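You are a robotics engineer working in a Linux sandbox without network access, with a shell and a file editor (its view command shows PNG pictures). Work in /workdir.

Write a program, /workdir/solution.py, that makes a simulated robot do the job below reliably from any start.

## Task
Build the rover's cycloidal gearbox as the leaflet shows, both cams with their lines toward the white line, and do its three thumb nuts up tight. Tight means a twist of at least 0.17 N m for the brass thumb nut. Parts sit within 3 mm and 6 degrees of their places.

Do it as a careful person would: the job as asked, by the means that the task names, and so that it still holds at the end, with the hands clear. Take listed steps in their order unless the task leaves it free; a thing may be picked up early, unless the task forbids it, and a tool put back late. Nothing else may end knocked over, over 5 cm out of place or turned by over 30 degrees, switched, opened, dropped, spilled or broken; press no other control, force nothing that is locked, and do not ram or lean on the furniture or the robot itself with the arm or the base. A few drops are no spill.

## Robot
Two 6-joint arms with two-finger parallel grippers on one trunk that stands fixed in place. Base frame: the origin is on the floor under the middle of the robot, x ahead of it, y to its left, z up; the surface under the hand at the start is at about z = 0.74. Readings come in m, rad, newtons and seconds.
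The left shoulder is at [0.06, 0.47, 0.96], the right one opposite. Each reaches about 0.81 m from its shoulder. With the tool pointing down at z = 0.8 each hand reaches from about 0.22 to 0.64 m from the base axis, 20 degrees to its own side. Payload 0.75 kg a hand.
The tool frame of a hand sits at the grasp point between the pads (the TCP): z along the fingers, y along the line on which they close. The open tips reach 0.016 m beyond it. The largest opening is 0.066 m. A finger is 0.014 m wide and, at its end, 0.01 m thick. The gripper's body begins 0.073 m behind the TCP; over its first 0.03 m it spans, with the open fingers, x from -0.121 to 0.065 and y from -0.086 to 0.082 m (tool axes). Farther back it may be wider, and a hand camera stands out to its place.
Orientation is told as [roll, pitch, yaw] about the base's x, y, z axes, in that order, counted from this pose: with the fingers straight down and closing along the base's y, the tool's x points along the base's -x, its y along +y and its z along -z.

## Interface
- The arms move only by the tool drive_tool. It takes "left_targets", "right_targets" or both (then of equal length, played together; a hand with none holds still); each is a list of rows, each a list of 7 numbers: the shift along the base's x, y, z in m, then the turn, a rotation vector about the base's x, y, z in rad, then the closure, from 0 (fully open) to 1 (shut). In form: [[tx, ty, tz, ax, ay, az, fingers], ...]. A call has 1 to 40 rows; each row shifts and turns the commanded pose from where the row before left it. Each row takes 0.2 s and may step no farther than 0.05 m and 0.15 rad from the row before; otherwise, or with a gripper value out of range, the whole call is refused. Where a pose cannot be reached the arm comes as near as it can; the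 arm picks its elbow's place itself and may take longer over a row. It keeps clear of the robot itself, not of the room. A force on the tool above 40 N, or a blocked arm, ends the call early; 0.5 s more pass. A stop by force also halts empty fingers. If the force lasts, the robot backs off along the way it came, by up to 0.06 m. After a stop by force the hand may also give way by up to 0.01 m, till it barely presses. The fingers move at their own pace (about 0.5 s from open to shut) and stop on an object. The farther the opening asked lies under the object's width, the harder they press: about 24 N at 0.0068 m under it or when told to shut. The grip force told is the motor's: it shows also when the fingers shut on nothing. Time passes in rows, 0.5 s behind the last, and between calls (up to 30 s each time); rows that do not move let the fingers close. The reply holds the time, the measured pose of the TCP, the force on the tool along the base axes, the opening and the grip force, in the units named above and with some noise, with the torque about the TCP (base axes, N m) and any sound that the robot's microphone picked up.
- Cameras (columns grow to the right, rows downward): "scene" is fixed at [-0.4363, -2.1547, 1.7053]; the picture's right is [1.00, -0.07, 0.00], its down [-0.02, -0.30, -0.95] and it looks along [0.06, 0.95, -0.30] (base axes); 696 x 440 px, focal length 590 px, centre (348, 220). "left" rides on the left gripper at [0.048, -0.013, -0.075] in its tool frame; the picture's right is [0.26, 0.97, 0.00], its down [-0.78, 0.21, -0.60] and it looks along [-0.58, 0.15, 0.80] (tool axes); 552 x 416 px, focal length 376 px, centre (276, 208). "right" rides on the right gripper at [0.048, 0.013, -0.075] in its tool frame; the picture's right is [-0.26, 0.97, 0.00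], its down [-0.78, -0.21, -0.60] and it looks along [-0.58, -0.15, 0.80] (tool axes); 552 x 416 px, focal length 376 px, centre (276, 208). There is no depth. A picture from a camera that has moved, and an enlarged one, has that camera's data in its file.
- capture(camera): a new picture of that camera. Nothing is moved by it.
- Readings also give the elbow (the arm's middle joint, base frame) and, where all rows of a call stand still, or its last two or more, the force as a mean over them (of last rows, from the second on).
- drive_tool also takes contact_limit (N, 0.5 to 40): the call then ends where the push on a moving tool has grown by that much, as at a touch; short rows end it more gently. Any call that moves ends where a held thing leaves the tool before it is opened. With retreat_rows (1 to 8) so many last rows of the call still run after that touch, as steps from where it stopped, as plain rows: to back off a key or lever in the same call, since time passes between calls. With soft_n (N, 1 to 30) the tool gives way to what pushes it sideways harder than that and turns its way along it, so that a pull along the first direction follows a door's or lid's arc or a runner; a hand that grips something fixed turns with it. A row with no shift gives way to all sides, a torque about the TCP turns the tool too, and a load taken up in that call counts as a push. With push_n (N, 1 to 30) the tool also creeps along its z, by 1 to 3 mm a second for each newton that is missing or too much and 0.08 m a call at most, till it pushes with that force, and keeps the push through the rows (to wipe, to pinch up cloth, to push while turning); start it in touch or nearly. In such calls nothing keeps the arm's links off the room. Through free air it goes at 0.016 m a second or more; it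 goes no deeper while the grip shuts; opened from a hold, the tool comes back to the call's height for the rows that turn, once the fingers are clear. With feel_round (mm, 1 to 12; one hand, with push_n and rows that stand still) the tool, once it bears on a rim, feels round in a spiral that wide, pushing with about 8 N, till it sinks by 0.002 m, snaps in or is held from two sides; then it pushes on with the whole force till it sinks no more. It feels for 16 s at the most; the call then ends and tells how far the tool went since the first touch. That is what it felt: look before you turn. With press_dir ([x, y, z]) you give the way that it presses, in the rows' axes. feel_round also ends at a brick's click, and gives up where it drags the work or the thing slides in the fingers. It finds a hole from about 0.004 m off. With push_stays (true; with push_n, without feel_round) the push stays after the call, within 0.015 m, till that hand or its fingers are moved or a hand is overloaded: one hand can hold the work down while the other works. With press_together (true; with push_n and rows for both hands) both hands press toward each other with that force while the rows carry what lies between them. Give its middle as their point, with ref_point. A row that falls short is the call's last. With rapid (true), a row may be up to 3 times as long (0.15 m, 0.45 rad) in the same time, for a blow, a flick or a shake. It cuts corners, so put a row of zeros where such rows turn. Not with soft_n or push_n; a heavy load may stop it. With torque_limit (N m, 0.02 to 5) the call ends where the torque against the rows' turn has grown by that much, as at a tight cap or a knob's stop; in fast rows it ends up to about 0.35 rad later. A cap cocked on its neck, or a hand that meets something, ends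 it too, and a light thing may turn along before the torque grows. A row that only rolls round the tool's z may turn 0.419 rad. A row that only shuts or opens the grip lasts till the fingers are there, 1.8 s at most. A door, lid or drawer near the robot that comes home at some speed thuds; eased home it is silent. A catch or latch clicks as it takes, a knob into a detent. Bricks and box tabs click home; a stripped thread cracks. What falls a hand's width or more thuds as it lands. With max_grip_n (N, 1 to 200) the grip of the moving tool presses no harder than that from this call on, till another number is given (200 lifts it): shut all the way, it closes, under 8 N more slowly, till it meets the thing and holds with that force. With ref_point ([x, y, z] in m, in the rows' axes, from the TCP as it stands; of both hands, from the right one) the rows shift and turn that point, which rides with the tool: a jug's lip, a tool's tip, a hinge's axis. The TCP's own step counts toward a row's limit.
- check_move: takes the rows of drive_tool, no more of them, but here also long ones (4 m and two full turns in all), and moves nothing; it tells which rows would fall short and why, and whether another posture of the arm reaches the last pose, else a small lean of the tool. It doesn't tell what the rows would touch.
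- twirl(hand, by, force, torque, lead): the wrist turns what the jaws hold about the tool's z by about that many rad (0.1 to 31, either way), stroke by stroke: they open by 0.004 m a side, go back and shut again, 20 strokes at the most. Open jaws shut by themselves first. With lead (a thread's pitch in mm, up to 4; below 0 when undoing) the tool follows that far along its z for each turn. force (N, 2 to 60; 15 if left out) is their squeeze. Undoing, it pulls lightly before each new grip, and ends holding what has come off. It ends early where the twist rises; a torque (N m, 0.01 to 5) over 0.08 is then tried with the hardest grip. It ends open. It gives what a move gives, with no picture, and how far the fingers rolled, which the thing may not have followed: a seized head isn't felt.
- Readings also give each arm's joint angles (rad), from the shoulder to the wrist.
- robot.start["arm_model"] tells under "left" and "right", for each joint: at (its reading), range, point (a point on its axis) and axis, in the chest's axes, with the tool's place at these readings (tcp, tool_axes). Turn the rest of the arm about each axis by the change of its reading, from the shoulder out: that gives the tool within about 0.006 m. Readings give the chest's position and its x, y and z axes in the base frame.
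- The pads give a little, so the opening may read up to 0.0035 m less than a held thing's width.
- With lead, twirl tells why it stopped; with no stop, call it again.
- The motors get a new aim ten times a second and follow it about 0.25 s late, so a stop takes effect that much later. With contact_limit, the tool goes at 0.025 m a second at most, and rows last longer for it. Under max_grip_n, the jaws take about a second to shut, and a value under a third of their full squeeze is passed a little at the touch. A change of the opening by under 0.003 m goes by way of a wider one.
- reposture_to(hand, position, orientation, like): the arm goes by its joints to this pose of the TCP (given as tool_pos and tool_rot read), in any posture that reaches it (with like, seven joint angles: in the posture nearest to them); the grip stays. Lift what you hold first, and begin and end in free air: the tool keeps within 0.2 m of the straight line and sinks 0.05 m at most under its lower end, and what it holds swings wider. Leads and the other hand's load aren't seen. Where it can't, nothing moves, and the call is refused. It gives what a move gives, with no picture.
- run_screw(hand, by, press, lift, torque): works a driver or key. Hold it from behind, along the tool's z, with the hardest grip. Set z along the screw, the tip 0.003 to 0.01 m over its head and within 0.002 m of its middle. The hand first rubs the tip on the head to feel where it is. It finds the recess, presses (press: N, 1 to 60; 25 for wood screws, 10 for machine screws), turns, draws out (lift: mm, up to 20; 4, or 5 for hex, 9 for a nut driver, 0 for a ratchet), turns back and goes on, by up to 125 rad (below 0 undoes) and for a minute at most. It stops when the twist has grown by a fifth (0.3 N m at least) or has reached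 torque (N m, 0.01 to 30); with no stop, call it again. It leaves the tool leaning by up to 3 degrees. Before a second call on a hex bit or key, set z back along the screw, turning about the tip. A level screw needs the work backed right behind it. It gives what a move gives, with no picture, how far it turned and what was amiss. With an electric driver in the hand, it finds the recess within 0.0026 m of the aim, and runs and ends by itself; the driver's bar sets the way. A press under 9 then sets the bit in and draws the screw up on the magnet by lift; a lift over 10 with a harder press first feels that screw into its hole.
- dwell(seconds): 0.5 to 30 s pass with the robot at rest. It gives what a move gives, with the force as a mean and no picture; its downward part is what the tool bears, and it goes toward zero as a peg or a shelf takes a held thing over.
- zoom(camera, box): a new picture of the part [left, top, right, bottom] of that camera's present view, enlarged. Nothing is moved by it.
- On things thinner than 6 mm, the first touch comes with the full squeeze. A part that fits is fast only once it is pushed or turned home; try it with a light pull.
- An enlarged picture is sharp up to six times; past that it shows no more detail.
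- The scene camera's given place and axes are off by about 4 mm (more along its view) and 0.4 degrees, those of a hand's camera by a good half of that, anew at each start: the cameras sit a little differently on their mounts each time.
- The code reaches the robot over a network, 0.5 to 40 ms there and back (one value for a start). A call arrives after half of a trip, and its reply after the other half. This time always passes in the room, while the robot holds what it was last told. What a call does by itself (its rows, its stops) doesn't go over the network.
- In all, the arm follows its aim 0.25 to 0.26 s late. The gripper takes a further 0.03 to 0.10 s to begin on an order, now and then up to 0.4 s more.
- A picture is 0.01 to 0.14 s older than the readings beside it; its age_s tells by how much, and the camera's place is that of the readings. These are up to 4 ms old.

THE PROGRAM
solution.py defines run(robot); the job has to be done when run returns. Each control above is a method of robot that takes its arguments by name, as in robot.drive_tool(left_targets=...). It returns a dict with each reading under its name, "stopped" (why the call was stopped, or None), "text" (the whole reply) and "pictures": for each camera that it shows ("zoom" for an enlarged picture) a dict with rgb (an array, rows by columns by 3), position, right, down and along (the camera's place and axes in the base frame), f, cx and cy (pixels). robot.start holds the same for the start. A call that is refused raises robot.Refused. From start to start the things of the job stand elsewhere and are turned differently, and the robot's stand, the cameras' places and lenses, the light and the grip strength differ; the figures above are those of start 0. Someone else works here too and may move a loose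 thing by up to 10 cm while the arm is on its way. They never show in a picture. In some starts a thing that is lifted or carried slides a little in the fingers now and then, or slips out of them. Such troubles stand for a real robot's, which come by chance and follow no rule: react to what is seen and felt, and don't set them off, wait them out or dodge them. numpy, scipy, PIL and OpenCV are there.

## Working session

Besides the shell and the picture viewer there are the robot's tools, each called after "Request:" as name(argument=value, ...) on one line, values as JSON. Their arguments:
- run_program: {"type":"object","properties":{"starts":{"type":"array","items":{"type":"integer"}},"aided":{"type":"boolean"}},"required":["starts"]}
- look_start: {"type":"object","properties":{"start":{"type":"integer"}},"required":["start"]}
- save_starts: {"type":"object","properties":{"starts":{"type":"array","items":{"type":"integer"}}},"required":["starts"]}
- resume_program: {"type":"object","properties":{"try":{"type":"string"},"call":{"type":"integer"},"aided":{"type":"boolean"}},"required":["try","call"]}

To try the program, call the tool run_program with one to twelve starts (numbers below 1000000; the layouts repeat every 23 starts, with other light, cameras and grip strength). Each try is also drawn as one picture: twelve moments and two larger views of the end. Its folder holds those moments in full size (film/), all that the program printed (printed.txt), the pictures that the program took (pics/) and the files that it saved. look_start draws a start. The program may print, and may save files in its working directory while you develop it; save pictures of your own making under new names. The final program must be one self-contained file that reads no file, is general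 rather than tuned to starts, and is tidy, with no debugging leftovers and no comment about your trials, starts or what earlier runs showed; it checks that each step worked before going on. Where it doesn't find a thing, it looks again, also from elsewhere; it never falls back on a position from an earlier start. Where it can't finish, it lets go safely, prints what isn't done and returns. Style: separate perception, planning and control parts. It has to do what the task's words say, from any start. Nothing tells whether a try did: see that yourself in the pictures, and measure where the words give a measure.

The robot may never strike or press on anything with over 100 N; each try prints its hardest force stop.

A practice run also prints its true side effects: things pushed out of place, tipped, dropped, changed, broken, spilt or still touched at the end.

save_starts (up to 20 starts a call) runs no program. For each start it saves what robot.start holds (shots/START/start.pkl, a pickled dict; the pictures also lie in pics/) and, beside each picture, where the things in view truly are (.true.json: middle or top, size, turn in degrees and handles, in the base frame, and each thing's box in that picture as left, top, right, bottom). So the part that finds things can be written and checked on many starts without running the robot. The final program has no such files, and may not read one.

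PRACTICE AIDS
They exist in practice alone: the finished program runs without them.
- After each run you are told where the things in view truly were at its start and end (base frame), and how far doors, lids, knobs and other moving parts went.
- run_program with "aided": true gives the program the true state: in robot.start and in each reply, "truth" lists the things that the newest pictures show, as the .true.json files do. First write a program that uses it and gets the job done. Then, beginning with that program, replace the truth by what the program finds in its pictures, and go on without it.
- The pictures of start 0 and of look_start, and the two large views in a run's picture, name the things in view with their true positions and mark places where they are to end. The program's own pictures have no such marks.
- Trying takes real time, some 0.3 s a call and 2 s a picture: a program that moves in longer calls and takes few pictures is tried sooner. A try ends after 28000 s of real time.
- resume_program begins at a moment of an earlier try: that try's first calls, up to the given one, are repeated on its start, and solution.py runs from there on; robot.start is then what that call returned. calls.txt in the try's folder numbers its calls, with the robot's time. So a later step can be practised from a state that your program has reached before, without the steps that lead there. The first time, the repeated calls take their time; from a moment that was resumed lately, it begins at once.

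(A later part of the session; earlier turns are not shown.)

```bash
cd /workdir && ls -la . src dev && wc -l src/*.py && cat src/00_head.py src/10_geometry.py src/20_shape.py src/22_parts.py src/24_kinds.py
```

```text
.:
total 80
drwxr-xr-x  8 agent agent  4096 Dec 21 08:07 .
drwxr-xr-x 22 root  root   4096 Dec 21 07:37 ..
drwxr-xr-x  2 agent agent  4096 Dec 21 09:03 dev
drwxr-xr-x  2 agent agent  4096 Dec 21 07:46 pics
drwxr-xr-x 43 agent agent  4096 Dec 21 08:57 runs
drwxr-xr-x 14 agent agent  4096 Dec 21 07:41 shots
-rw-r--r--  1 agent agent 44475 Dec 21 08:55 solution.py
drwxr-xr-x  2 agent agent  4096 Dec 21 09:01 src
drwxr-xr-x  3 agent agent  4096 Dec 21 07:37 start0

dev:
total 344
drwxr-xr-x 2 agent agent  4096 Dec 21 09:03 .
drwxr-xr-x 8 agent agent  4096 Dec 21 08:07 ..
-rw-r--r-- 1 agent agent  1141 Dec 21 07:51 an1.py
-rw-r--r-- 1 agent agent   423 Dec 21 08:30 an10.py
-rw-r--r-- 1 agent agent  1397 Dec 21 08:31 an11.py
-rw-r--r-- 1 agent agent  2041 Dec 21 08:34 an12.py
-rw-r--r-- 1 agent agent   821 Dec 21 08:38 an13.py
-rw-r--r-- 1 agent agent   955 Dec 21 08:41 an14.py
-rw-r--r-- 1 agent agent  3498 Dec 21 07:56 an2.py
-rw-r--r-- 1 agent agent   874 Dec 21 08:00 an3.py
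-rw-r--r-- 1 agent agent  1132 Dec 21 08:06 an4.py
-rw-r--r-- 1 agent agent   832 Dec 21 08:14 an5.py
-rw-r--r-- 1 agent agent   968 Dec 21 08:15 an6.py
-rw-r--r-- 1 agent agent   545 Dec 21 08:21 an7.py
-rw-r--r-- 1 agent agent   907 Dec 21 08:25 an8.py
-rw-r--r-- 1 agent agent   606 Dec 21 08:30 an9.py
-rw-r--r-- 1 agent agent  1332 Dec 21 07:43 base.py
-rw-r--r-- 1 agent agent  2920 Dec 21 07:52 base2.py
-rw-r--r-- 1 agent agent   277 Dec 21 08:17 build.py
-rw-r--r-- 1 agent agent  1104 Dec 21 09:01 det0.py
-rw-r--r-- 1 agent agent  8542 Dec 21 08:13 dims.py
-rw-r--r-- 1 agent agent  3061 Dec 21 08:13 dims2.py
-rw-r--r-- 1 agent agent  1101 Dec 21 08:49 fake.py
-rw-r--r-- 1 agent agent  2427 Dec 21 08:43 fing.py
-rw-r--r-- 1 agent agent 93025 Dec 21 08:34 h008.pkl
-rw-r--r-- 1 agent agent 94024 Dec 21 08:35 h008b.pkl
-rw-r--r-- 1 agent agent  1107 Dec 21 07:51 kin0.py
-rw-r--r-- 1 agent agent  1621 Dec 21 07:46 layouts.py
-rw-r--r-- 1 agent agent   256 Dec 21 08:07 lib.py
-rw-r--r-- 1 agent agent   858 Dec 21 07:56 mont.py
-rw-r--r-- 1 agent agent  1268 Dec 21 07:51 plot.py
-rw-r--r-- 1 agent agent  1643 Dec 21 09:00 sv.py
-rw-r--r-- 1 agent agent   378 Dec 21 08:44 t1.py
-rw-r--r-- 1 agent agent   478 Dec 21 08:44 t2.py
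-rw-r--r-- 1 agent agent   636 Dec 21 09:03 t3.py
-rw-r--r-- 1 agent agent  1939 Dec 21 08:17 x1.py
-rw-r--r-- 1 agent agent  1583 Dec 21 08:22 x2.py
-rw-r--r-- 1 agent agent  1624 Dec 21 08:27 x3.py
-rw-r--r-- 1 agent agent  1333 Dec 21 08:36 x4.py
-rw-r--r-- 1 agent agent  2577 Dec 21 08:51 x5.py

src:
total 72
drwxr-xr-x 2 agent agent  4096 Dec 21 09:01 .
drwxr-xr-x 8 agent agent  4096 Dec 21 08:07 ..
-rw-r--r-- 1 agent agent   602 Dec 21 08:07 00_head.py
-rw-r--r-- 1 agent agent  1589 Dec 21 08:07 10_geometry.py
-rw-r--r-- 1 agent agent  4993 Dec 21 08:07 20_shape.py
-rw-r--r-- 1 agent agent  7041 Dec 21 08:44 22_parts.py
-rw-r--r-- 1 agent agent  1677 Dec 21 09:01 24_kinds.py
-rw-r--r-- 1 agent agent 10082 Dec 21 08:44 30_fit.py
-rw-r--r-- 1 agent agent  4363 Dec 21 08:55 32_find.py
-rw-r--r-- 1 agent agent  3090 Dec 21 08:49 36_calibration.py
-rw-r--r-- 1 agent agent  3878 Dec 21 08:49 40_linkage.py
-rw-r--r-- 1 agent agent  6259 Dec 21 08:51 50_arm.py
   23 src/00_head.py
   61 src/10_geometry.py
   93 src/20_shape.py
  175 src/22_parts.py
   29 src/24_kinds.py
  187 src/30_fit.py
   74 src/32_find.py
   54 src/36_calibration.py
   80 src/40_linkage.py
  115 src/50_arm.py
  891 total
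"""Builds the cycloidal gearbox with two soft-jointed arms and their hand cameras.

Lengths are in mm and angles in rad, except at the robot's interface. A pose is a 4 x 4 matrix.
The file has five parts: geometry, shapes, perception, planning and control.
"""
import itertools
from dataclasses import dataclass, field

import cv2
import numpy as np
from scipy import ndimage
from scipy.optimize import least_squares

TABLE_Z = 740.0
UP = np.array([0.0, 0.0, 1.0])
TURN = 2 * np.pi
DEG = np.pi / 180


class Trouble(Exception):
    """A step did not work out; its text says what was seen or felt."""


# ======================================================================================
# Geometry
# ======================================================================================

def rot(vector):
    return cv2.Rodrigues(np.asarray(vector, float))[0]


def rotvec(matrix):
    return cv2.Rodrigues(np.ascontiguousarray(matrix[:3, :3]))[0].ravel()


def pose_of(position=(0, 0, 0), matrix=None, yaw=0.0):
    pose = np.eye(4)
    pose[:3, :3] = rot(UP * yaw) if matrix is None else matrix
    pose[:3, 3] = position
    return pose


def inverse(pose):
    return pose_of(-pose[:3, :3].T @ pose[:3, 3], pose[:3, :3].T)


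def apply(pose, points):
    return np.asarray(points, float) @ pose[:3, :3].T + pose[:3, 3]


def nudged(pose, step):
    """The pose shifted by step[:3] and turned about its own origin by step[3:], in the outer axes."""
    return pose_of(pose[:3, 3] + step[:3], rot(step[3:]) @ pose[:3, :3])


def shifted(pose, shift):
    return pose_of(pose[:3, 3] + shift, pose[:3, :3])


def difference(pose, start):
    """The step that nudges start into pose."""
    return np.r_[pose[:3, 3] - start[:3, 3], rotvec(pose[:3, :3] @ start[:3, :3].T)]


def yaw_of(pose):
    return np.arctan2(pose[1, 0] - pose[0, 1], pose[0, 0] + pose[1, 1])


def lean_of(pose):
    return np.arccos(np.clip(pose[2, 2], -1, 1))


def wrap(angle, period=TURN):
    return (angle + period / 2) % period - period / 2


def polar(radius, angle):
    return np.stack([radius * np.cos(angle), radius * np.sin(angle)], -1)


def length(vector):
    return np.linalg.norm(vector, axis=-1)


# ======================================================================================
# Shapes: what the parts look like and the room that they take
# ======================================================================================

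class Shape:
    """A part's edges, and its body as a lower and an upper height over a grid. z is its axis."""

    def __init__(self, radius, cell=0.2):
        self.radius, self.cell = radius, cell
        ticks = np.arange(-radius - 1, radius + 1 + cell / 2, cell, dtype=np.float32)
        self.corner = ticks[0]
        self.x, self.y = np.meshgrid(ticks, ticks, indexing="ij")
        self.r = np.hypot(self.x, self.y)
        self.low, self.high = np.full_like(self.r, np.inf), np.full_like(self.r, -np.inf)
        self.points, self.tangents, self.weights = np.zeros((0, 3)), np.zeros((0, 3)), np.zeros(0)
        self.barrels = []
        self.bottom, self.top = np.inf, -np.inf

    def solid(self, mask, low, high):
        self.low = np.where(mask, np.minimum(self.low, low), self.low)
        self.high = np.where(mask, np.maximum(self.high, high), self.high)
        self.bottom, self.top = float(self.low.min()), float(self.high.max())

    def within(self, outline):
        mask = np.zeros(self.r.shape, np.uint8)
        cv2.fillPoly(mask, [np.round((outline[:, ::-1] - self.corner) / self.cell * 16).astype(np.int32)], 1, shift=4)
        return ndimage.binary_erosion(mask)

    def line(self, start, end, weight=1.0, step=0.7):
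        start, end = np.array(start, float), np.array(end, float)
        count = max(2, int(length(end - start) / step))
        share = (np.arange(count) + 0.5) / count
        self._edge(start + share[:, None] * (end - start), np.tile(end - start, (count, 1)), weight)

    def polygon(self, corners, z, weight=1.0, step=0.7):
        for a, b in zip(corners, np.roll(corners, -1, 0)):
            self.line((*a, z), (*b, z), weight, step)

    def curve(self, outline, z, weight=1.0, keep=slice(None)):
        points = np.c_[outline, np.full(len(outline), z)]
        self._edge(points[keep], (np.roll(points, -1, 0) - np.roll(points, 1, 0))[keep], weight)

    def circle(self, radius, z, at=(0, 0), weight=1.0, step=0.8):
        self.curve(ring(radius, at, step), z, weight)

    def barrel(self, radius, low, high, at=(0, 0), weight=1.0):
        """An upright cylinder, whose two side outlines depend on where it is seen from."""
        self.barrels.append((np.array(at, float), radius, np.arange(low + 0.5, high, 0.8), weight))

    def _edge(self, points, tangents, weight):
        self.points = np.vstack([self.points, points])
        self.tangents = np.vstack([self.tangents, tangents / length(tangents)[:, None]])
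        self.weights = np.r_[self.weights, np.full(len(points), weight)]

    def edges_from(self, eye):
        """Points, tangents and weights of all edges, for an eye in the part's frame."""
        points, tangents, weights = [self.points], [self.tangents], [self.weights]
        for at, radius, heights, weight in self.barrels:
            way = eye[:2] - at
            if length(way) > 1.5 * radius:
                for side in (-1, 1):
                    xy = at + polar(radius, np.arctan2(way[1], way[0]) + side * np.arccos(radius / length(way)))
                    points.append(np.c_[np.tile(xy, (len(heights), 1)), heights])
                    tangents.append(np.tile(UP, (len(heights), 1)))
                    weights.append(np.full(len(heights), weight))
        return np.vstack(points), np.vstack(tangents), np.concatenate(weights)

    def contains(self, points):
        i, j = (np.clip(((points[..., k] - self.corner) / self.cell + 0.5).astype(int), 0, len(self.r) - 1) for k in (0, 1))
        return (points[..., 2] > self.low[i, j] + 0.05) & (points[..., 2] < self.high[i, j] - 0.05)

    def hides(self, points, eye):
        """Which of the points the body hides from the eye; all are in the part's frame."""
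        rays = eye - points
        rays /= length(rays)[:, None]
        to_middle = UP * (self.bottom + self.top) / 2 - points
        along = (to_middle * rays).sum(1)
        half = np.sqrt(np.maximum(self.radius ** 2 + (self.top - self.bottom) ** 2 / 4 - length(to_middle) ** 2 + along ** 2, 0))
        rise = np.where(abs(rays[:, 2]) < 1e-6, 1e-6, rays[:, 2])
        planes = np.sort((np.array([[self.bottom], [self.top]]) - points[:, 2]) / rise, 0)
        near = np.maximum(np.maximum(along - half, planes[0]), 0.6)
        far = np.minimum(along + half, planes[1])
        hidden, test = np.zeros(len(points), bool), far > near
        if test.any():
            steps = near[test, None] + (far - near)[test, None] * np.linspace(0, 1, 48) ** 1.5
            hidden[test] = self.contains(points[test, None] + steps[..., None] * rays[test, None]).any(1)
        return hidden


def ring(radius, at=(0, 0), step=0.8):
    return at + polar(radius, np.linspace(0, TURN, max(12, int(TURN * radius / step)), endpoint=False))


PLATE_Z = TABLE_Z + 60.0
ECCENTRIC = 2.5
LAYER = 8.0
PINS = polar(38.0, np.arange(7) * TURN / 7)
STUDS = polar(60.0, 30 * DEG + np.arange(3) * TURN / 3)
DRIVE_HOLES = polar(20.0, np.arange(6) * TURN / 6)
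SHOULDER_Z, STUD_TOP = 22.4, 43.9
TIP_X, TIP_Z = 3.6, 15.6


def d_outline(radius, flat, x=0.0):
    outline = ring(radius, step=0.5)
    return np.c_[np.minimum(outline[:, 0], flat) + x, outline[:, 1]]


def bar(x0, x1, half):
    return np.array([[x0, -half], [x1, -half], [x1, half], [x0, half]])


def housing_shape():
    """The plate with its shaft, pins and studs. The origin is the shaft's foot; x runs along the white line."""
    shape = Shape(70, 0.25)
    shape.solid(shape.r < 68.6, -7.4, 0)
    shape.circle(68.95, -0.6)
    shape.circle(68.95, -7.4, weight=0.6)
    shape.polygon(bar(5.9, 28.0, 1.05), 0.1, weight=2)
    for at in PINS:
        shape.solid(np.hypot(shape.x - at[0], shape.y - at[1]) < 2.8, 0, 20.6)
        shape.barrel(3, 0, 19.8, at)
        shape.circle(3, 0, at, 0.7)
        shape.circle(3, 19.9, at)
    for at in STUDS:
        distance = np.hypot(shape.x - at[0], shape.y - at[1])
        shape.solid(distance < 5.8, 0, SHOULDER_Z - 0.4)
        shape.solid(distance < 2.75, 0, STUD_TOP - 0.4)
        shape.barrel(6, 0, SHOULDER_Z - 0.5, at)
        shape.circle(6, 0, at, 0.7)
        shape.circle(6, SHOULDER_Z - 0.5, at)
        shape.barrel(2.92, SHOULDER_Z, STUD_TOP - 1, at)
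        shape.circle(2.05, STUD_TOP, at, 0.6)
    shaft = d_outline(4, 2.55)
    shape.solid(shape.within(shaft), 0, 15.2)
    shape.curve(shaft, 0, 0.7)
    shape.curve(shaft, 15.15)
    shape.barrel(4, 0, 15, weight=0.5)
    return shape


def cam_shape(hole_x, line_from):
    shape, hole = Shape(8.7, 0.1), d_outline(4.3, 2.82, hole_x)
    shape.solid((shape.r < 8.5) & ~ndimage.binary_dilation(shape.within(hole), iterations=3), 0, LAYER)
    shape.circle(8.6, LAYER, step=0.5)
    shape.circle(8.6, 0, step=0.5)
    shape.barrel(8.6, 0, LAYER)
    shape.curve(hole, LAYER)
    shape.polygon(bar(line_from, 8.15, 0.8), LAYER + 0.1, step=0.5)
    return shape


def bearing_shape():
    shape = Shape(12.7, 0.1)
    shape.solid((shape.r < 12.45) & (shape.r > 9.0), 0.8, LAYER - 0.85)
    shape.solid((shape.r < 11.7) & (shape.r > 9.8), 0, LAYER)
    for radius, z, weight in ((12.55, 7.15, 0.6), (12.55, 0.7, 0.6), (10.0, 8, 1), (11.45, 8, 1), (8.87, 7.2, 0.6), (8.87, 0.8, 0.6)):
        shape.circle(radius, z, weight=weight, step=0.6)
    shape.barrel(12.55, 0.8, 7.2)
    return shape


def disc_shape(valley):
    """A six-lobed cycloid with a valley at this angle; the drive holes begin on x."""
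    t = np.linspace(0, TURN, 264, endpoint=False)
    path, normal = 38 * np.exp(1j * t) - ECCENTRIC * np.exp(7j * t), 38 * np.exp(1j * t) - 7 * ECCENTRIC * np.exp(7j * t)
    rim = (path - 8.4 * normal / abs(normal)) * np.exp(1j * valley)
    shape, outline = Shape(32.2, 0.15), np.c_[rim.real, rim.imag]
    body = shape.within(outline) & (shape.r > 13.0)
    for z in (0, LAYER):
        shape.curve(outline, z)
        shape.circle(12.85, z)
        for at in DRIVE_HOLES:
            shape.circle(5.4, z, at, 1 if z else 0.5)
            body &= np.hypot(shape.x - at[0], shape.y - at[1]) > 5.55
    shape.solid(body, 0, LAYER)
    return shape


def roller_shape():
    shape = Shape(8.1, 0.1)
    shape.solid((shape.r < 7.9) & (shape.r > 3.4), 1.4, 20.5)
    shape.solid((shape.r < 6.4) & (shape.r > 4.4), 0, 22)
    for radius, z, weight in ((8, 20.5, 1), (8, 1.4, 1), (6.5, 22, 0.6), (4.3, 22, 0.6), (3.3, 21, 1.3)):
        shape.circle(radius, z, weight=weight, step=0.5)
    shape.barrel(8, 1.5, 20.5)
    return shape


def hub_shape():
    shape, hexagon = Shape(25.7, 0.15), polar(10.9, np.arange(6) * TURN / 6)
    shape.solid(shape.r < 25.35, 14.9, 18.7)
    shape.solid(shape.r < 12.7, 14.9, 28.7)
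    shape.solid(shape.within(hexagon), 14.9, 45.6)
    for radius, z, weight in ((25.5, 14.9, 1), (25.5, 18.75, 1), (24.85, 19.4, 0.5), (12.85, 19.4, 0.6), (12.85, 28.7, 0.7)):
        shape.circle(radius, z, weight=weight)
    shape.barrel(12.85, 19.4, 28.7)
    shape.polygon(hexagon * 0.955, 46, 2)
    for corner in hexagon:
        shape.line((*corner, 31), (*corner, 45))
    for at in DRIVE_HOLES:
        shape.solid(np.hypot(shape.x - at[0], shape.y - at[1]) < 2.35, 0.3, 15)
        shape.barrel(2.5, 1.5, 15, at, 1.5)
    return shape


def cover_shape():
    """Two rings and three arms; the first arm lies along x."""
    shape = Shape(69.2, 0.25)
    body = (shape.r < 46.9) & (shape.r > 34.3) | (shape.r < 23.4)
    for angle in np.arange(3) * TURN / 3:
        turn = rot(UP * angle)[:2, :2]
        u, v = (turn[0, k] * shape.x + turn[1, k] * shape.y for k in (0, 1))
        body = (body | (np.hypot(u - np.clip(u, 0, 60), v) < 8.8)) & (np.hypot(u - 60, v) > 3.7)
        for z in (0, LAYER):
            shape.circle(3.5, z, turn @ [60, 0], 1.5 if z else 0.5)
            shape.curve((polar(9, np.linspace(-1.5, 1.5, 34)) + [60, 0]) @ turn.T, z, keep=slice(1, -1))
            for side, (start, end) in itertools.product((-9, 9), ((23, 32), (47.5, 59))):
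                shape.line((*turn @ [start, side], z), (*turn @ [end, side], z))
            for radius, gap in ((47.15, 0.21), (34.05, 0.29), (23.6, 0.42)):
                shape.curve(polar(radius, angle + np.linspace(gap, TURN / 3 - gap, int(radius * 2))), z, keep=slice(1, -1))
    shape.circle(14.6, 0)
    shape.circle(14.6, LAYER)
    shape.solid(body & (shape.r > 14.85), 0, LAYER)
    return shape


def nut_shape():
    shape = Shape(12.5, 0.1)
    shape.solid((shape.r < 11.8) & (shape.r > 3.45), 5.5, 15)
    shape.solid((shape.r < 11.2) & (shape.r > 3.45), 5.5, 16)
    shape.solid((shape.r < 6.5) & (shape.r > 3.45), 0, 16)
    shape.circle(11.3, 16, step=0.5)
    shape.circle(3.3, 16, weight=1.5, step=0.4)
    shape.circle(12.1, 5.5, weight=0.4)
    shape.barrel(12.2, 6.5, 15, weight=0.5)
    return shape


def finger_corners(opening, side, depth):
    """The corners of one wedge-shaped finger in the tool frame, from its tip back by depth."""
    return np.array([[x, side * (opening / 2 + y), TIP_Z - d] for d in (0, depth)
                     for x in (TIP_X - 5 - 0.348 * d, TIP_X + 5 + 0.198 * d) for y in (0.05 + 0.094 * d, 1.7 + 0.442 * d)])


def finger_outline(opening, eye):
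    """The edges of both fingers' ends that stand against the background."""
    shape = Shape(1)
    shape.solid(shape.r < 0.3, -0.1, 0.1)
    for side in (-1, 1):
        corners = finger_corners(opening, side, 22)
        rays = corners - eye
        hull = cv2.convexHull((rays[:, :2] / rays[:, 2:]).astype(np.float32), returnPoints=False).ravel()
        for a, b in zip(hull, np.roll(hull, -1)):
            if min(a, b) < 4:
                shape.line(corners[a], corners[b], 2 if max(a, b) < 4 else 1)
    return shape


def plate_outline():
    shape = Shape(1)
    shape.solid(shape.r < 0.3, -0.1, 0.1)
    shape.circle(68.95, -0.6)
    return shape


HOUSING, PLATE = housing_shape(), plate_outline()

@dataclass(eq=False)
class Kind:
    """A kind of part. It looks the same when turned by period (0 if round)."""
    name: str
    shape: Shape
    period: float
    face: float         # the height of the face that it is found by
    rings: tuple        # the radii of that face's round edges
    tint: tuple         # that face's log red over green, blue over green and green over the table's
    tint_spread: tuple

    def __post_init__(self):
        flat = ndimage.binary_erosion(abs(self.shape.high - self.face) < 0.8, iterations=int(0.6 / self.shape.cell))
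        spots = np.c_[self.shape.x[flat], self.shape.y[flat], self.shape.high[flat]]
        self.face_points = spots[np.linspace(0, len(spots) - 1, 150).astype(int)]


GOLD_CAM = Kind("gold cam", cam_shape(-ECCENTRIC, 0.7), TURN, 8, (8.6,), (0, 0, 0), (9, 9, 9))
RED_CAM = Kind("red cam", cam_shape(ECCENTRIC, 5.8), TURN, 8, (8.6,), (0, 0, 0), (9, 9, 9))
BEARING = Kind("ball bearing", bearing_shape(), 0, 8, (8.9, 12.4), (0, 0, 0), (9, 9, 9))
ORANGE_DISC = Kind("orange lobed disc", disc_shape(0.0), TURN / 6, 8, (12.85, 31), (0, 0, 0), (9, 9, 9))
BLUE_DISC = Kind("blue lobed disc", disc_shape(TURN / 12), TURN / 6, 8, (12.85, 31), (0, 0, 0), (9, 9, 9))
ROLLER = Kind("white roller", roller_shape(), 0, 22, (3.4, 7.7), (0, 0, 0), (9, 9, 9))
HUB = Kind("output hub", hub_shape(), TURN / 6, 18.7, (25.3,), (0, 0, 0), (9, 9, 9))
COVER = Kind("green gearbox cover", cover_shape(), TURN / 3, 8, (14.6, 23.6, 34, 47.1), (0, 0, 0), (9, 9, 9))
NUT = Kind("brass thumb nut", nut_shape(), 0, 16, (3.3, 11.5), (0, 0, 0), (9, 9, 9))
KINDS = (GOLD_CAM, RED_CAM, BEARING, ORANGE_DISC, BLUE_DISC, ROLLER, HUB, COVER, NUT)
```

```bash
cd /workdir && cat src/30_fit.py src/32_find.py src/36_calibration.py
```

```text
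# ======================================================================================
# Perception: fitting a shape's edges to pictures
# ======================================================================================

class Picture:
    """A picture with its lens data; free marks the pixels that no finger covers."""

    def __init__(self, data):
        self.rgb = np.ascontiguousarray(data["rgb"])
        self.f = float(data["f"])
        self.centre = np.array([data["cx"], data["cy"]], float) - 0.5
        self.smooth = cv2.GaussianBlur(self.rgb.astype(np.float32), (0, 0), 0.8)
        self.size = np.array(self.rgb.shape[1::-1])
        self.free = np.ones(self.rgb.shape[:2], bool)
        self.dx, self.dy = (cv2.Sobel(self.smooth, cv2.CV_32F, *order, scale=1 / 8) for order in ((1, 0), (0, 1)))
        self.grain = 0.6 + 2.0 * float(np.percentile(length(self.dx[::3, ::3]), 35))

    def mask_fingers(self, opening, mount, margin):
        covered = np.zeros(self.free.shape, np.uint8)
        for side in (-1, 1):
            corners = self.project(apply(inverse(mount), finger_corners(opening, side, 76)))
            cv2.fillConvexPoly(covered, cv2.convexHull(np.round(corners).astype(np.int32)), 1)
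        self.free = cv2.distanceTransform(1 - covered, cv2.DIST_L2, 3) > margin

    def project(self, points):
        return points[..., :2] / np.maximum(points[..., 2:], 1.0) * self.f + self.centre

    def rays(self, pixels):
        flat = (np.asarray(pixels, float) - self.centre) / self.f
        return np.concatenate([flat, np.ones_like(flat[..., :1])], -1)

    def shows(self, pixels, margin=3):
        inside = ((pixels > margin) & (pixels < self.size - 1 - margin)).all(-1)
        whole = np.clip(np.round(pixels), 0, self.size - 1).astype(int)
        return inside & self.free[whole[..., 1], whole[..., 0]]

    def colours(self, pixels):
        grid = np.asarray(pixels, np.float32)
        flat = cv2.remap(self.smooth, grid.reshape(-1, grid.shape[-2], 2), None, cv2.INTER_LINEAR, borderMode=cv2.BORDER_REPLICATE)
        return flat.reshape(grid.shape[:-1] + (3,))

    def edge_maps(self, blur):
        """For eight directions of an edge's normal, how clearly such an edge shows at each pixel."""
        maps = []
        for angle in np.arange(8) * np.pi / 8:
            across = length(self.dx * np.float32(np.cos(angle)) + self.dy * np.float32(np.sin(angle)))
            along = length(self.dy * np.float32(np.cos(angle)) - self.dx * np.float32(np.sin(angle)))
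            clear = np.maximum(across - along, 0)
            maps.append(cv2.GaussianBlur(clear / (clear + 2 * self.grain), (0, 0), blur))
        return np.array(maps)


@dataclass
class Fit:
    pose: np.ndarray
    information: np.ndarray     # what the pictures alone tell, as an inverse covariance of a nudge
    score: float                # the share of the edges in view that were found
    count: int                  # how many edge points were in view


class Trace:
    """The edge points of a shape that one picture can show."""

    def __init__(self, shape, pose, picture, camera, others=(), most=4000):
        self.picture, self.to_camera = picture, inverse(camera)
        eye = apply(inverse(pose), camera[:3, 3])
        self.points, self.tangents, self.weights = shape.edges_from(eye)
        self.index = np.arange(len(self.points))
        pixels, _, depth = self.at(pose)
        stride = np.maximum(1, np.round(2.5 * depth / (0.8 * picture.f)))
        self.keep(picture.shows(pixels) & (depth > 20) & (self.index % stride == 0))
        self.keep(slice(None, None, 1 + len(self.points) // most))
        self.keep(~shape.hides(self.points, eye))
        for other, place in others:
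            points, viewer = apply(inverse(place) @ pose, self.points), apply(inverse(place), camera[:3, 3])
            hidden = other.hides(points, viewer)
            for side in (inverse(place) @ camera)[:3, :2].T:
                hidden |= other.hides(points + 0.5 * side, viewer) | other.hides(points - 0.5 * side, viewer)
            self.keep(~hidden)

    def keep(self, which):
        self.points, self.tangents, self.weights, self.index = (
            a[which] for a in (self.points, self.tangents, self.weights, self.index))

    def at(self, pose):
        """Pixels, unit normals and depths of the points."""
        seen = self.to_camera @ pose
        points = apply(seen, self.points)
        pixels = self.picture.project(points)
        way = self.picture.project(points + 0.05 * self.tangents @ seen[:3, :3].T) - pixels
        return pixels, way[:, ::-1] * [1, -1] / np.maximum(length(way), 1e-9)[:, None], points[:, 2]

    def match(self, pose, width):
        """Finds for each point the likeliest edge along its normal, some width pixels from it at most."""
        pixels, self.normals, _ = self.at(pose)
        offsets = np.arange(-np.ceil(2 * width) - 1.5, np.ceil(2 * width) + 2, 0.5)
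        profile = self.picture.colours(pixels[:, None] + offsets[:, None] * self.normals[:, None])
        slope, offsets = length(profile[:, 2:] - profile[:, :-2]), offsets[1:-1]
        middle = slope[:, 1:-1]
        clear = middle / (middle + 2 * self.picture.grain)
        merit = ((middle >= slope[:, :-2]) & (middle > slope[:, 2:])) * clear * np.exp(-0.5 * (offsets[1:-1] / width) ** 2)
        rows, best = np.arange(len(pixels)), merit.argmax(1)
        before, peak, after = (slope[rows, best + k] for k in range(3))
        fine = np.clip(0.5 * (before - after) / np.minimum(before - 2 * peak + after, -1e-6), -0.5, 0.5)
        self.found = pixels + (offsets[best + 1] + 0.5 * fine)[:, None] * self.normals
        self.clear = np.clip((peak / self.picture.grain - 0.8) / 1.5, 0, 1) * (merit[rows, best] > 0)

    def linearise(self, pose):
        """Each point's distance in pixels to its edge, and how a nudge of the pose moves the point."""
        arms = self.points @ pose[:3, :3].T
        points = apply(self.to_camera, arms + pose[:3, 3])
        gaps = ((self.found - self.picture.project(points)) * self.normals).sum(1)
        pull = np.c_[self.normals, -(self.normals * points[:, :2]).sum(1) / points[:, 2]] * self.picture.f / points[:, 2:]
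        pull = pull @ self.to_camera[:3, :3]
        return gaps, np.c_[pull, np.cross(arms, pull)]


def spread(shift, height=None, lean=DEG, yaw=DEG):
    """The inverse covariance of a nudge, from standard deviations."""
    return np.diag(1 / np.array([shift, shift, shift if height is None else height, lean, lean, yaw], float) ** 2)


def fit_shape(shape, pose, views, prior, others=(), widths=(3, 2, 1.3, 1), expected=None):
    """Refines a pose on (picture, camera pose) views. The prior holds it to the expected pose."""
    expected = pose if expected is None else expected
    information, found, total, count = np.zeros((6, 6)), 0.0, 0.0, 0
    for number, width in enumerate(widths):
        if number in (0, len(widths) - 2):
            traces = [Trace(shape, pose, picture, camera, others) for picture, camera in views]
            traces = [trace for trace in traces if len(trace.points) > 5]
        if not traces:
            return Fit(pose, np.zeros((6, 6)), 0.0, 0)
        for trace in traces:
            trace.match(pose, width)
        for _ in range(3):
            information, pull, found, total, count = np.zeros((6, 6)), np.zeros(6), 0.0, 0.0, 0
            for trace in traces:
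                gaps, rates = trace.linearise(pose)
                weights = trace.weights * trace.clear / (1 + (gaps / (0.6 * width)) ** 2) ** 2
                weights *= 4 / (1 + weights.sum() / 100)
                information += rates.T @ (rates * weights[:, None])
                pull += rates.T @ (gaps * weights)
                found += (trace.weights * trace.clear * (abs(gaps) < 1.1)).sum()
                total, count = total + trace.weights.sum(), count + len(gaps)
            pose = nudged(pose, np.linalg.solve(information + prior, pull - prior @ difference(pose, expected)))
    return Fit(pose, information, found / total, count)


def about_z(angles):
    return np.outer(angles, UP)


def leans(step, count):
    ticks = np.arange(-count, count + 1)
    return np.array([(x * step, y * step, 0) for x in ticks for y in ticks if np.hypot(x, y) < count + 0.5])


def search_shape(shape, pose, view, reach, turns=((0.0, 0.0, 0.0),), others=(), level=True):
    """The pose, shifted by up to reach and turned by one of the rotation vectors, whose edges show best.

    It shifts level with the table, or else across the line of sight."""
    picture, camera = view
    scale = picture.f / length(pose[:3, 3] - camera[:3, 3])
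    step = max(1, int(reach * scale / 24))
    maps = picture.edge_maps(0.6 + 0.6 * step) * picture.free
    ticks = np.arange(-int(reach * scale / step), int(reach * scale / step) + 1) * step
    shifts = np.array([s for s in itertools.product(ticks, ticks) if np.hypot(*s) <= ticks[-1] + 0.5])
    best = (-1.0, pose, np.zeros(2))
    for turn in np.asarray(turns, float):
        turned = pose @ pose_of(matrix=rot(turn))
        trace = Trace(shape, turned, picture, camera, others, most=600)
        if len(trace.points) > 5:
            pixels, normals, _ = trace.at(turned)
            bins = np.round(np.arctan2(normals[:, 1], normals[:, 0]) / np.pi * 8).astype(int) % 8
            where = np.clip(np.round(pixels).astype(int)[None] + shifts[:, None], 0, picture.size - 1)
            scores = maps[bins, where[..., 1], where[..., 0]] @ trace.weights / (trace.weights.sum() + 5)
            scores *= 1 - 0.15 * (length(shifts) / max(ticks[-1], 1)) ** 2
            if scores.max() > best[0]:
                best = (scores.max(), turned, shifts[scores.argmax()])
    score, pose, shift = best
    anchor = apply(pose, UP * max(shape.top, 0) * 0.7)
    local = apply(inverse(camera), anchor)
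    ray = camera[:3, :3] @ picture.rays(picture.project(local) + shift)
    depth = (anchor[2] - camera[2, 3]) / ray[2] if level else local[2]
    return shifted(pose, camera[:3, 3] + ray * depth - anchor), score


# ======================================================================================
# Perception: finding things
# ======================================================================================

class TopView:
    """The edges that a view shows, laid out on a level plane."""

    def __init__(self, view, z, cell, reach=520.0):
        picture, camera = view
        self.z, self.cell = z, cell
        rim = [(u, v) for u in np.linspace(0, picture.size[0], 9) for v in np.linspace(0, picture.size[1], 9)]
        rays = picture.rays(rim) @ camera[:3, :3].T
        depths = np.minimum((z - camera[2, 3]) / np.minimum(rays[:, 2], -1e-3), reach / length(rays))
        spots = camera[:2, 3] + rays[:, :2] * depths[:, None]
        self.corner = spots.min(0)
        x, y = np.meshgrid(*(np.arange(a, b + 4 * cell, cell) for a, b in zip(self.corner, spots.max(0))))
        points = apply(inverse(camera), np.dstack([x, y, np.full_like(x, z)]))
        pixels = picture.project(points)
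        self.seen = (picture.shows(pixels) & (points[..., 2] > 20) & (length(points) < reach)).astype(np.float32)
        colours = cv2.GaussianBlur(picture.colours(pixels), (0, 0), 0.6)
        dx, dy = (cv2.Sobel(colours, cv2.CV_32F, *order, scale=1 / 8) for order in ((1, 0), (0, 1)))
        doubled = np.dstack([(dx * dx - dy * dy).sum(2), 2 * (dx * dy).sum(2)])
        strength = np.sqrt(length(doubled)) + 1e-6
        self.edges = doubled * (self.seen / strength / (strength + 2 * picture.grain))[..., None]

    def rings(self, radii, least, most=12):
        """Scores and places of the spots round which concentric edges of these radii show best."""
        half = int(max(radii) / self.cell) + 3
        x, y = np.meshgrid(*[np.arange(-half, half + 1, dtype=np.float32)] * 2)
        weight = sum(np.exp(-0.5 * ((np.hypot(x, y) - r / self.cell) / 0.7) ** 2) / np.sqrt(r) for r in radii)
        weight, angle = weight / weight.sum(), 2 * np.arctan2(y, x)
        total, seen = (sum(cv2.filter2D(layer, -1, kernel, borderType=cv2.BORDER_CONSTANT) for layer, kernel in pairs) for pairs in (
            ((self.edges[..., 0], weight * np.cos(angle)), (self.edges[..., 1], weight * np.sin(angle))), ((self.seen, weight),)))
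        scores = total / np.maximum(seen, 0.75)
        rows, columns = np.nonzero((scores > least) & (scores == ndimage.maximum_filter(scores, int(9 / self.cell) | 1)))
        peaks = [(scores[r, c], self.corner + self.cell * np.array([c, r])) for r, c in zip(rows, columns)]
        return sorted(peaks, key=lambda peak: -peak[0])[:most]


def colours_on(view, pose, points):
    """The colours at points of a thing, and which of them the picture shows."""
    picture, camera = view
    pixels = picture.project(apply(inverse(camera) @ pose, points))
    return picture.colours(pixels), picture.shows(pixels)


def white_line_yaw(view, pose):
    yaws = np.arange(0, TURN, DEG)
    strips = [[apply(pose_of(yaw=yaw), [(x, y, 0) for x in range(8, 28)]) for yaw in yaws] for y in (-3, 0, 3)]
    left, middle, right = (colours_on(view, pose, strip)[0].sum(2) for strip in strips)
    return yaws[np.percentile(middle - np.maximum(left, right), 30, axis=1).argmax()]


def find_housing(view):
    """The housing's fit in a view whose camera pose may be some degrees off, or None."""
    for _, xy in TopView(view, PLATE_Z, 2.5).rings([69], 0.1, 2):
        pose = fit_shape(PLATE, pose_of((*xy, PLATE_Z)), [view], spread(30, 30, 0.3 * DEG, 0.01), widths=(8, 6, 4, 3, 2)).pose
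        pose = pose @ pose_of(yaw=white_line_yaw(view, pose))
        for turns in (leans(2 * DEG, 4), about_z(np.arange(-4, 5) * 1.5 * DEG), leans(DEG, 1)):
            pose = search_shape(HOUSING, pose, view, 5, turns, level=False)[0]
        fit = fit_shape(HOUSING, pose, [view], spread(30, 30, 5 * DEG, 5 * DEG), widths=(3, 3, 2, 2, 1.3, 1))
        if fit.score > 0.66 and fit.count > 300:
            return fit
    return None


def find_fingers(picture, opening, mount):
    """The fit of the tool frame to the fingers in a picture, told in the tool frame that the mount gives."""
    shape = finger_outline(opening, mount[:3, 3])
    picture.free[:] = True
    pose = search_shape(shape, np.eye(4), (picture, mount), 7, level=False)[0]
    return fit_shape(shape, pose, [(picture, mount)], spread(5, 5, DEG, DEG), widths=(6, 4, 3, 2, 1.3, 1))


# ======================================================================================
# Perception: where the hands and their cameras truly are
# ======================================================================================

class Calibration:
    """Finds the arms' joint offsets, the cameras' mounts and the housing's place from sightings.

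    The unknowns are six offsets and a nudge of the mount for each arm, then the housing's x, y and yaw."""

    def __init__(self, arms):
        self.arms, self.sightings = list(arms), []
        self.values = np.zeros(27)
        self.prior = 1 / np.r_[np.tile([0.02, 0.025, 0.025, 0.06, 0.06, 0.06, 2.5, 2.5, 2.5, 0.006, 0.006, 0.006], 2), 1e4, 1e4, 1e2] ** 2
        self.housing = None

    def add_fingers(self, arm, fit):
        self._add(arm, None, inverse(arm.mount) @ fit.pose, fit, spread(0.1, lean=0.003, yaw=0.003))

    def add_housing(self, arm, camera, fit):
        if self.housing is None:
            self.values[24:] = (*fit.pose[:2, 3], yaw_of(fit.pose))
        self._add(arm, arm.joints, inverse(camera) @ fit.pose, fit, spread(0.3, lean=0.003, yaw=0.002))

    def _add(self, arm, joints, seen, fit, floor):
        information = np.linalg.inv(np.linalg.inv(fit.information + 1e-9 * floor) + np.linalg.inv(floor))
        self.sightings.append((arm, joints, seen, information))
        for _ in range(3):
            normal, pull = np.diag(self.prior), -self.prior * self.values
            for sighting in self.sightings:
                miss, rates = self._miss(*sighting[:3])
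                weight = sighting[3] / (1 + miss @ sighting[3] @ miss / 30)
                normal, pull = normal + rates.T @ weight @ rates, pull - rates.T @ weight @ miss
            self.values += np.linalg.solve(normal, pull)
        for number, each in enumerate(self.arms):
            each.offsets, each.mount = self.values[12 * number:][:6].copy(), nudged(each.given_mount, self.values[12 * number + 6:][:6])
        if any(sighting[1] is not None for sighting in self.sightings):
            self.housing = pose_of((*self.values[24:26], PLATE_Z), yaw=self.values[26])

    def _miss(self, arm, joints, seen):
        """How far a sighting lies from where the unknowns put it, and how they change that."""
        first, rates = 12 * self.arms.index(arm), np.zeros((6, 27))
        tool, jacobian, true = np.eye(4), np.zeros((6, 6)), np.eye(4)
        if joints is not None:
            tool, jacobian = arm.linkage.forward(joints + self.values[first:first + 6])
            true = pose_of((*self.values[24:26], PLATE_Z), yaw=self.values[26])
            rates[[0, 1, 5], [24, 25, 26]] = -1
        camera = tool @ nudged(arm.given_mount, self.values[first + 6:first + 12])
        pose = camera @ seen
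        for columns, twists, origin in ((first, jacobian, tool), (first + 6, np.kron(np.eye(2), tool[:3, :3]), camera)):
            rates[:, columns:columns + 6] = twists
            rates[:3, columns:columns + 6] += np.cross(twists[3:].T, pose[:3, 3] - origin[:3, 3]).T
        return difference(pose, true), rates
```

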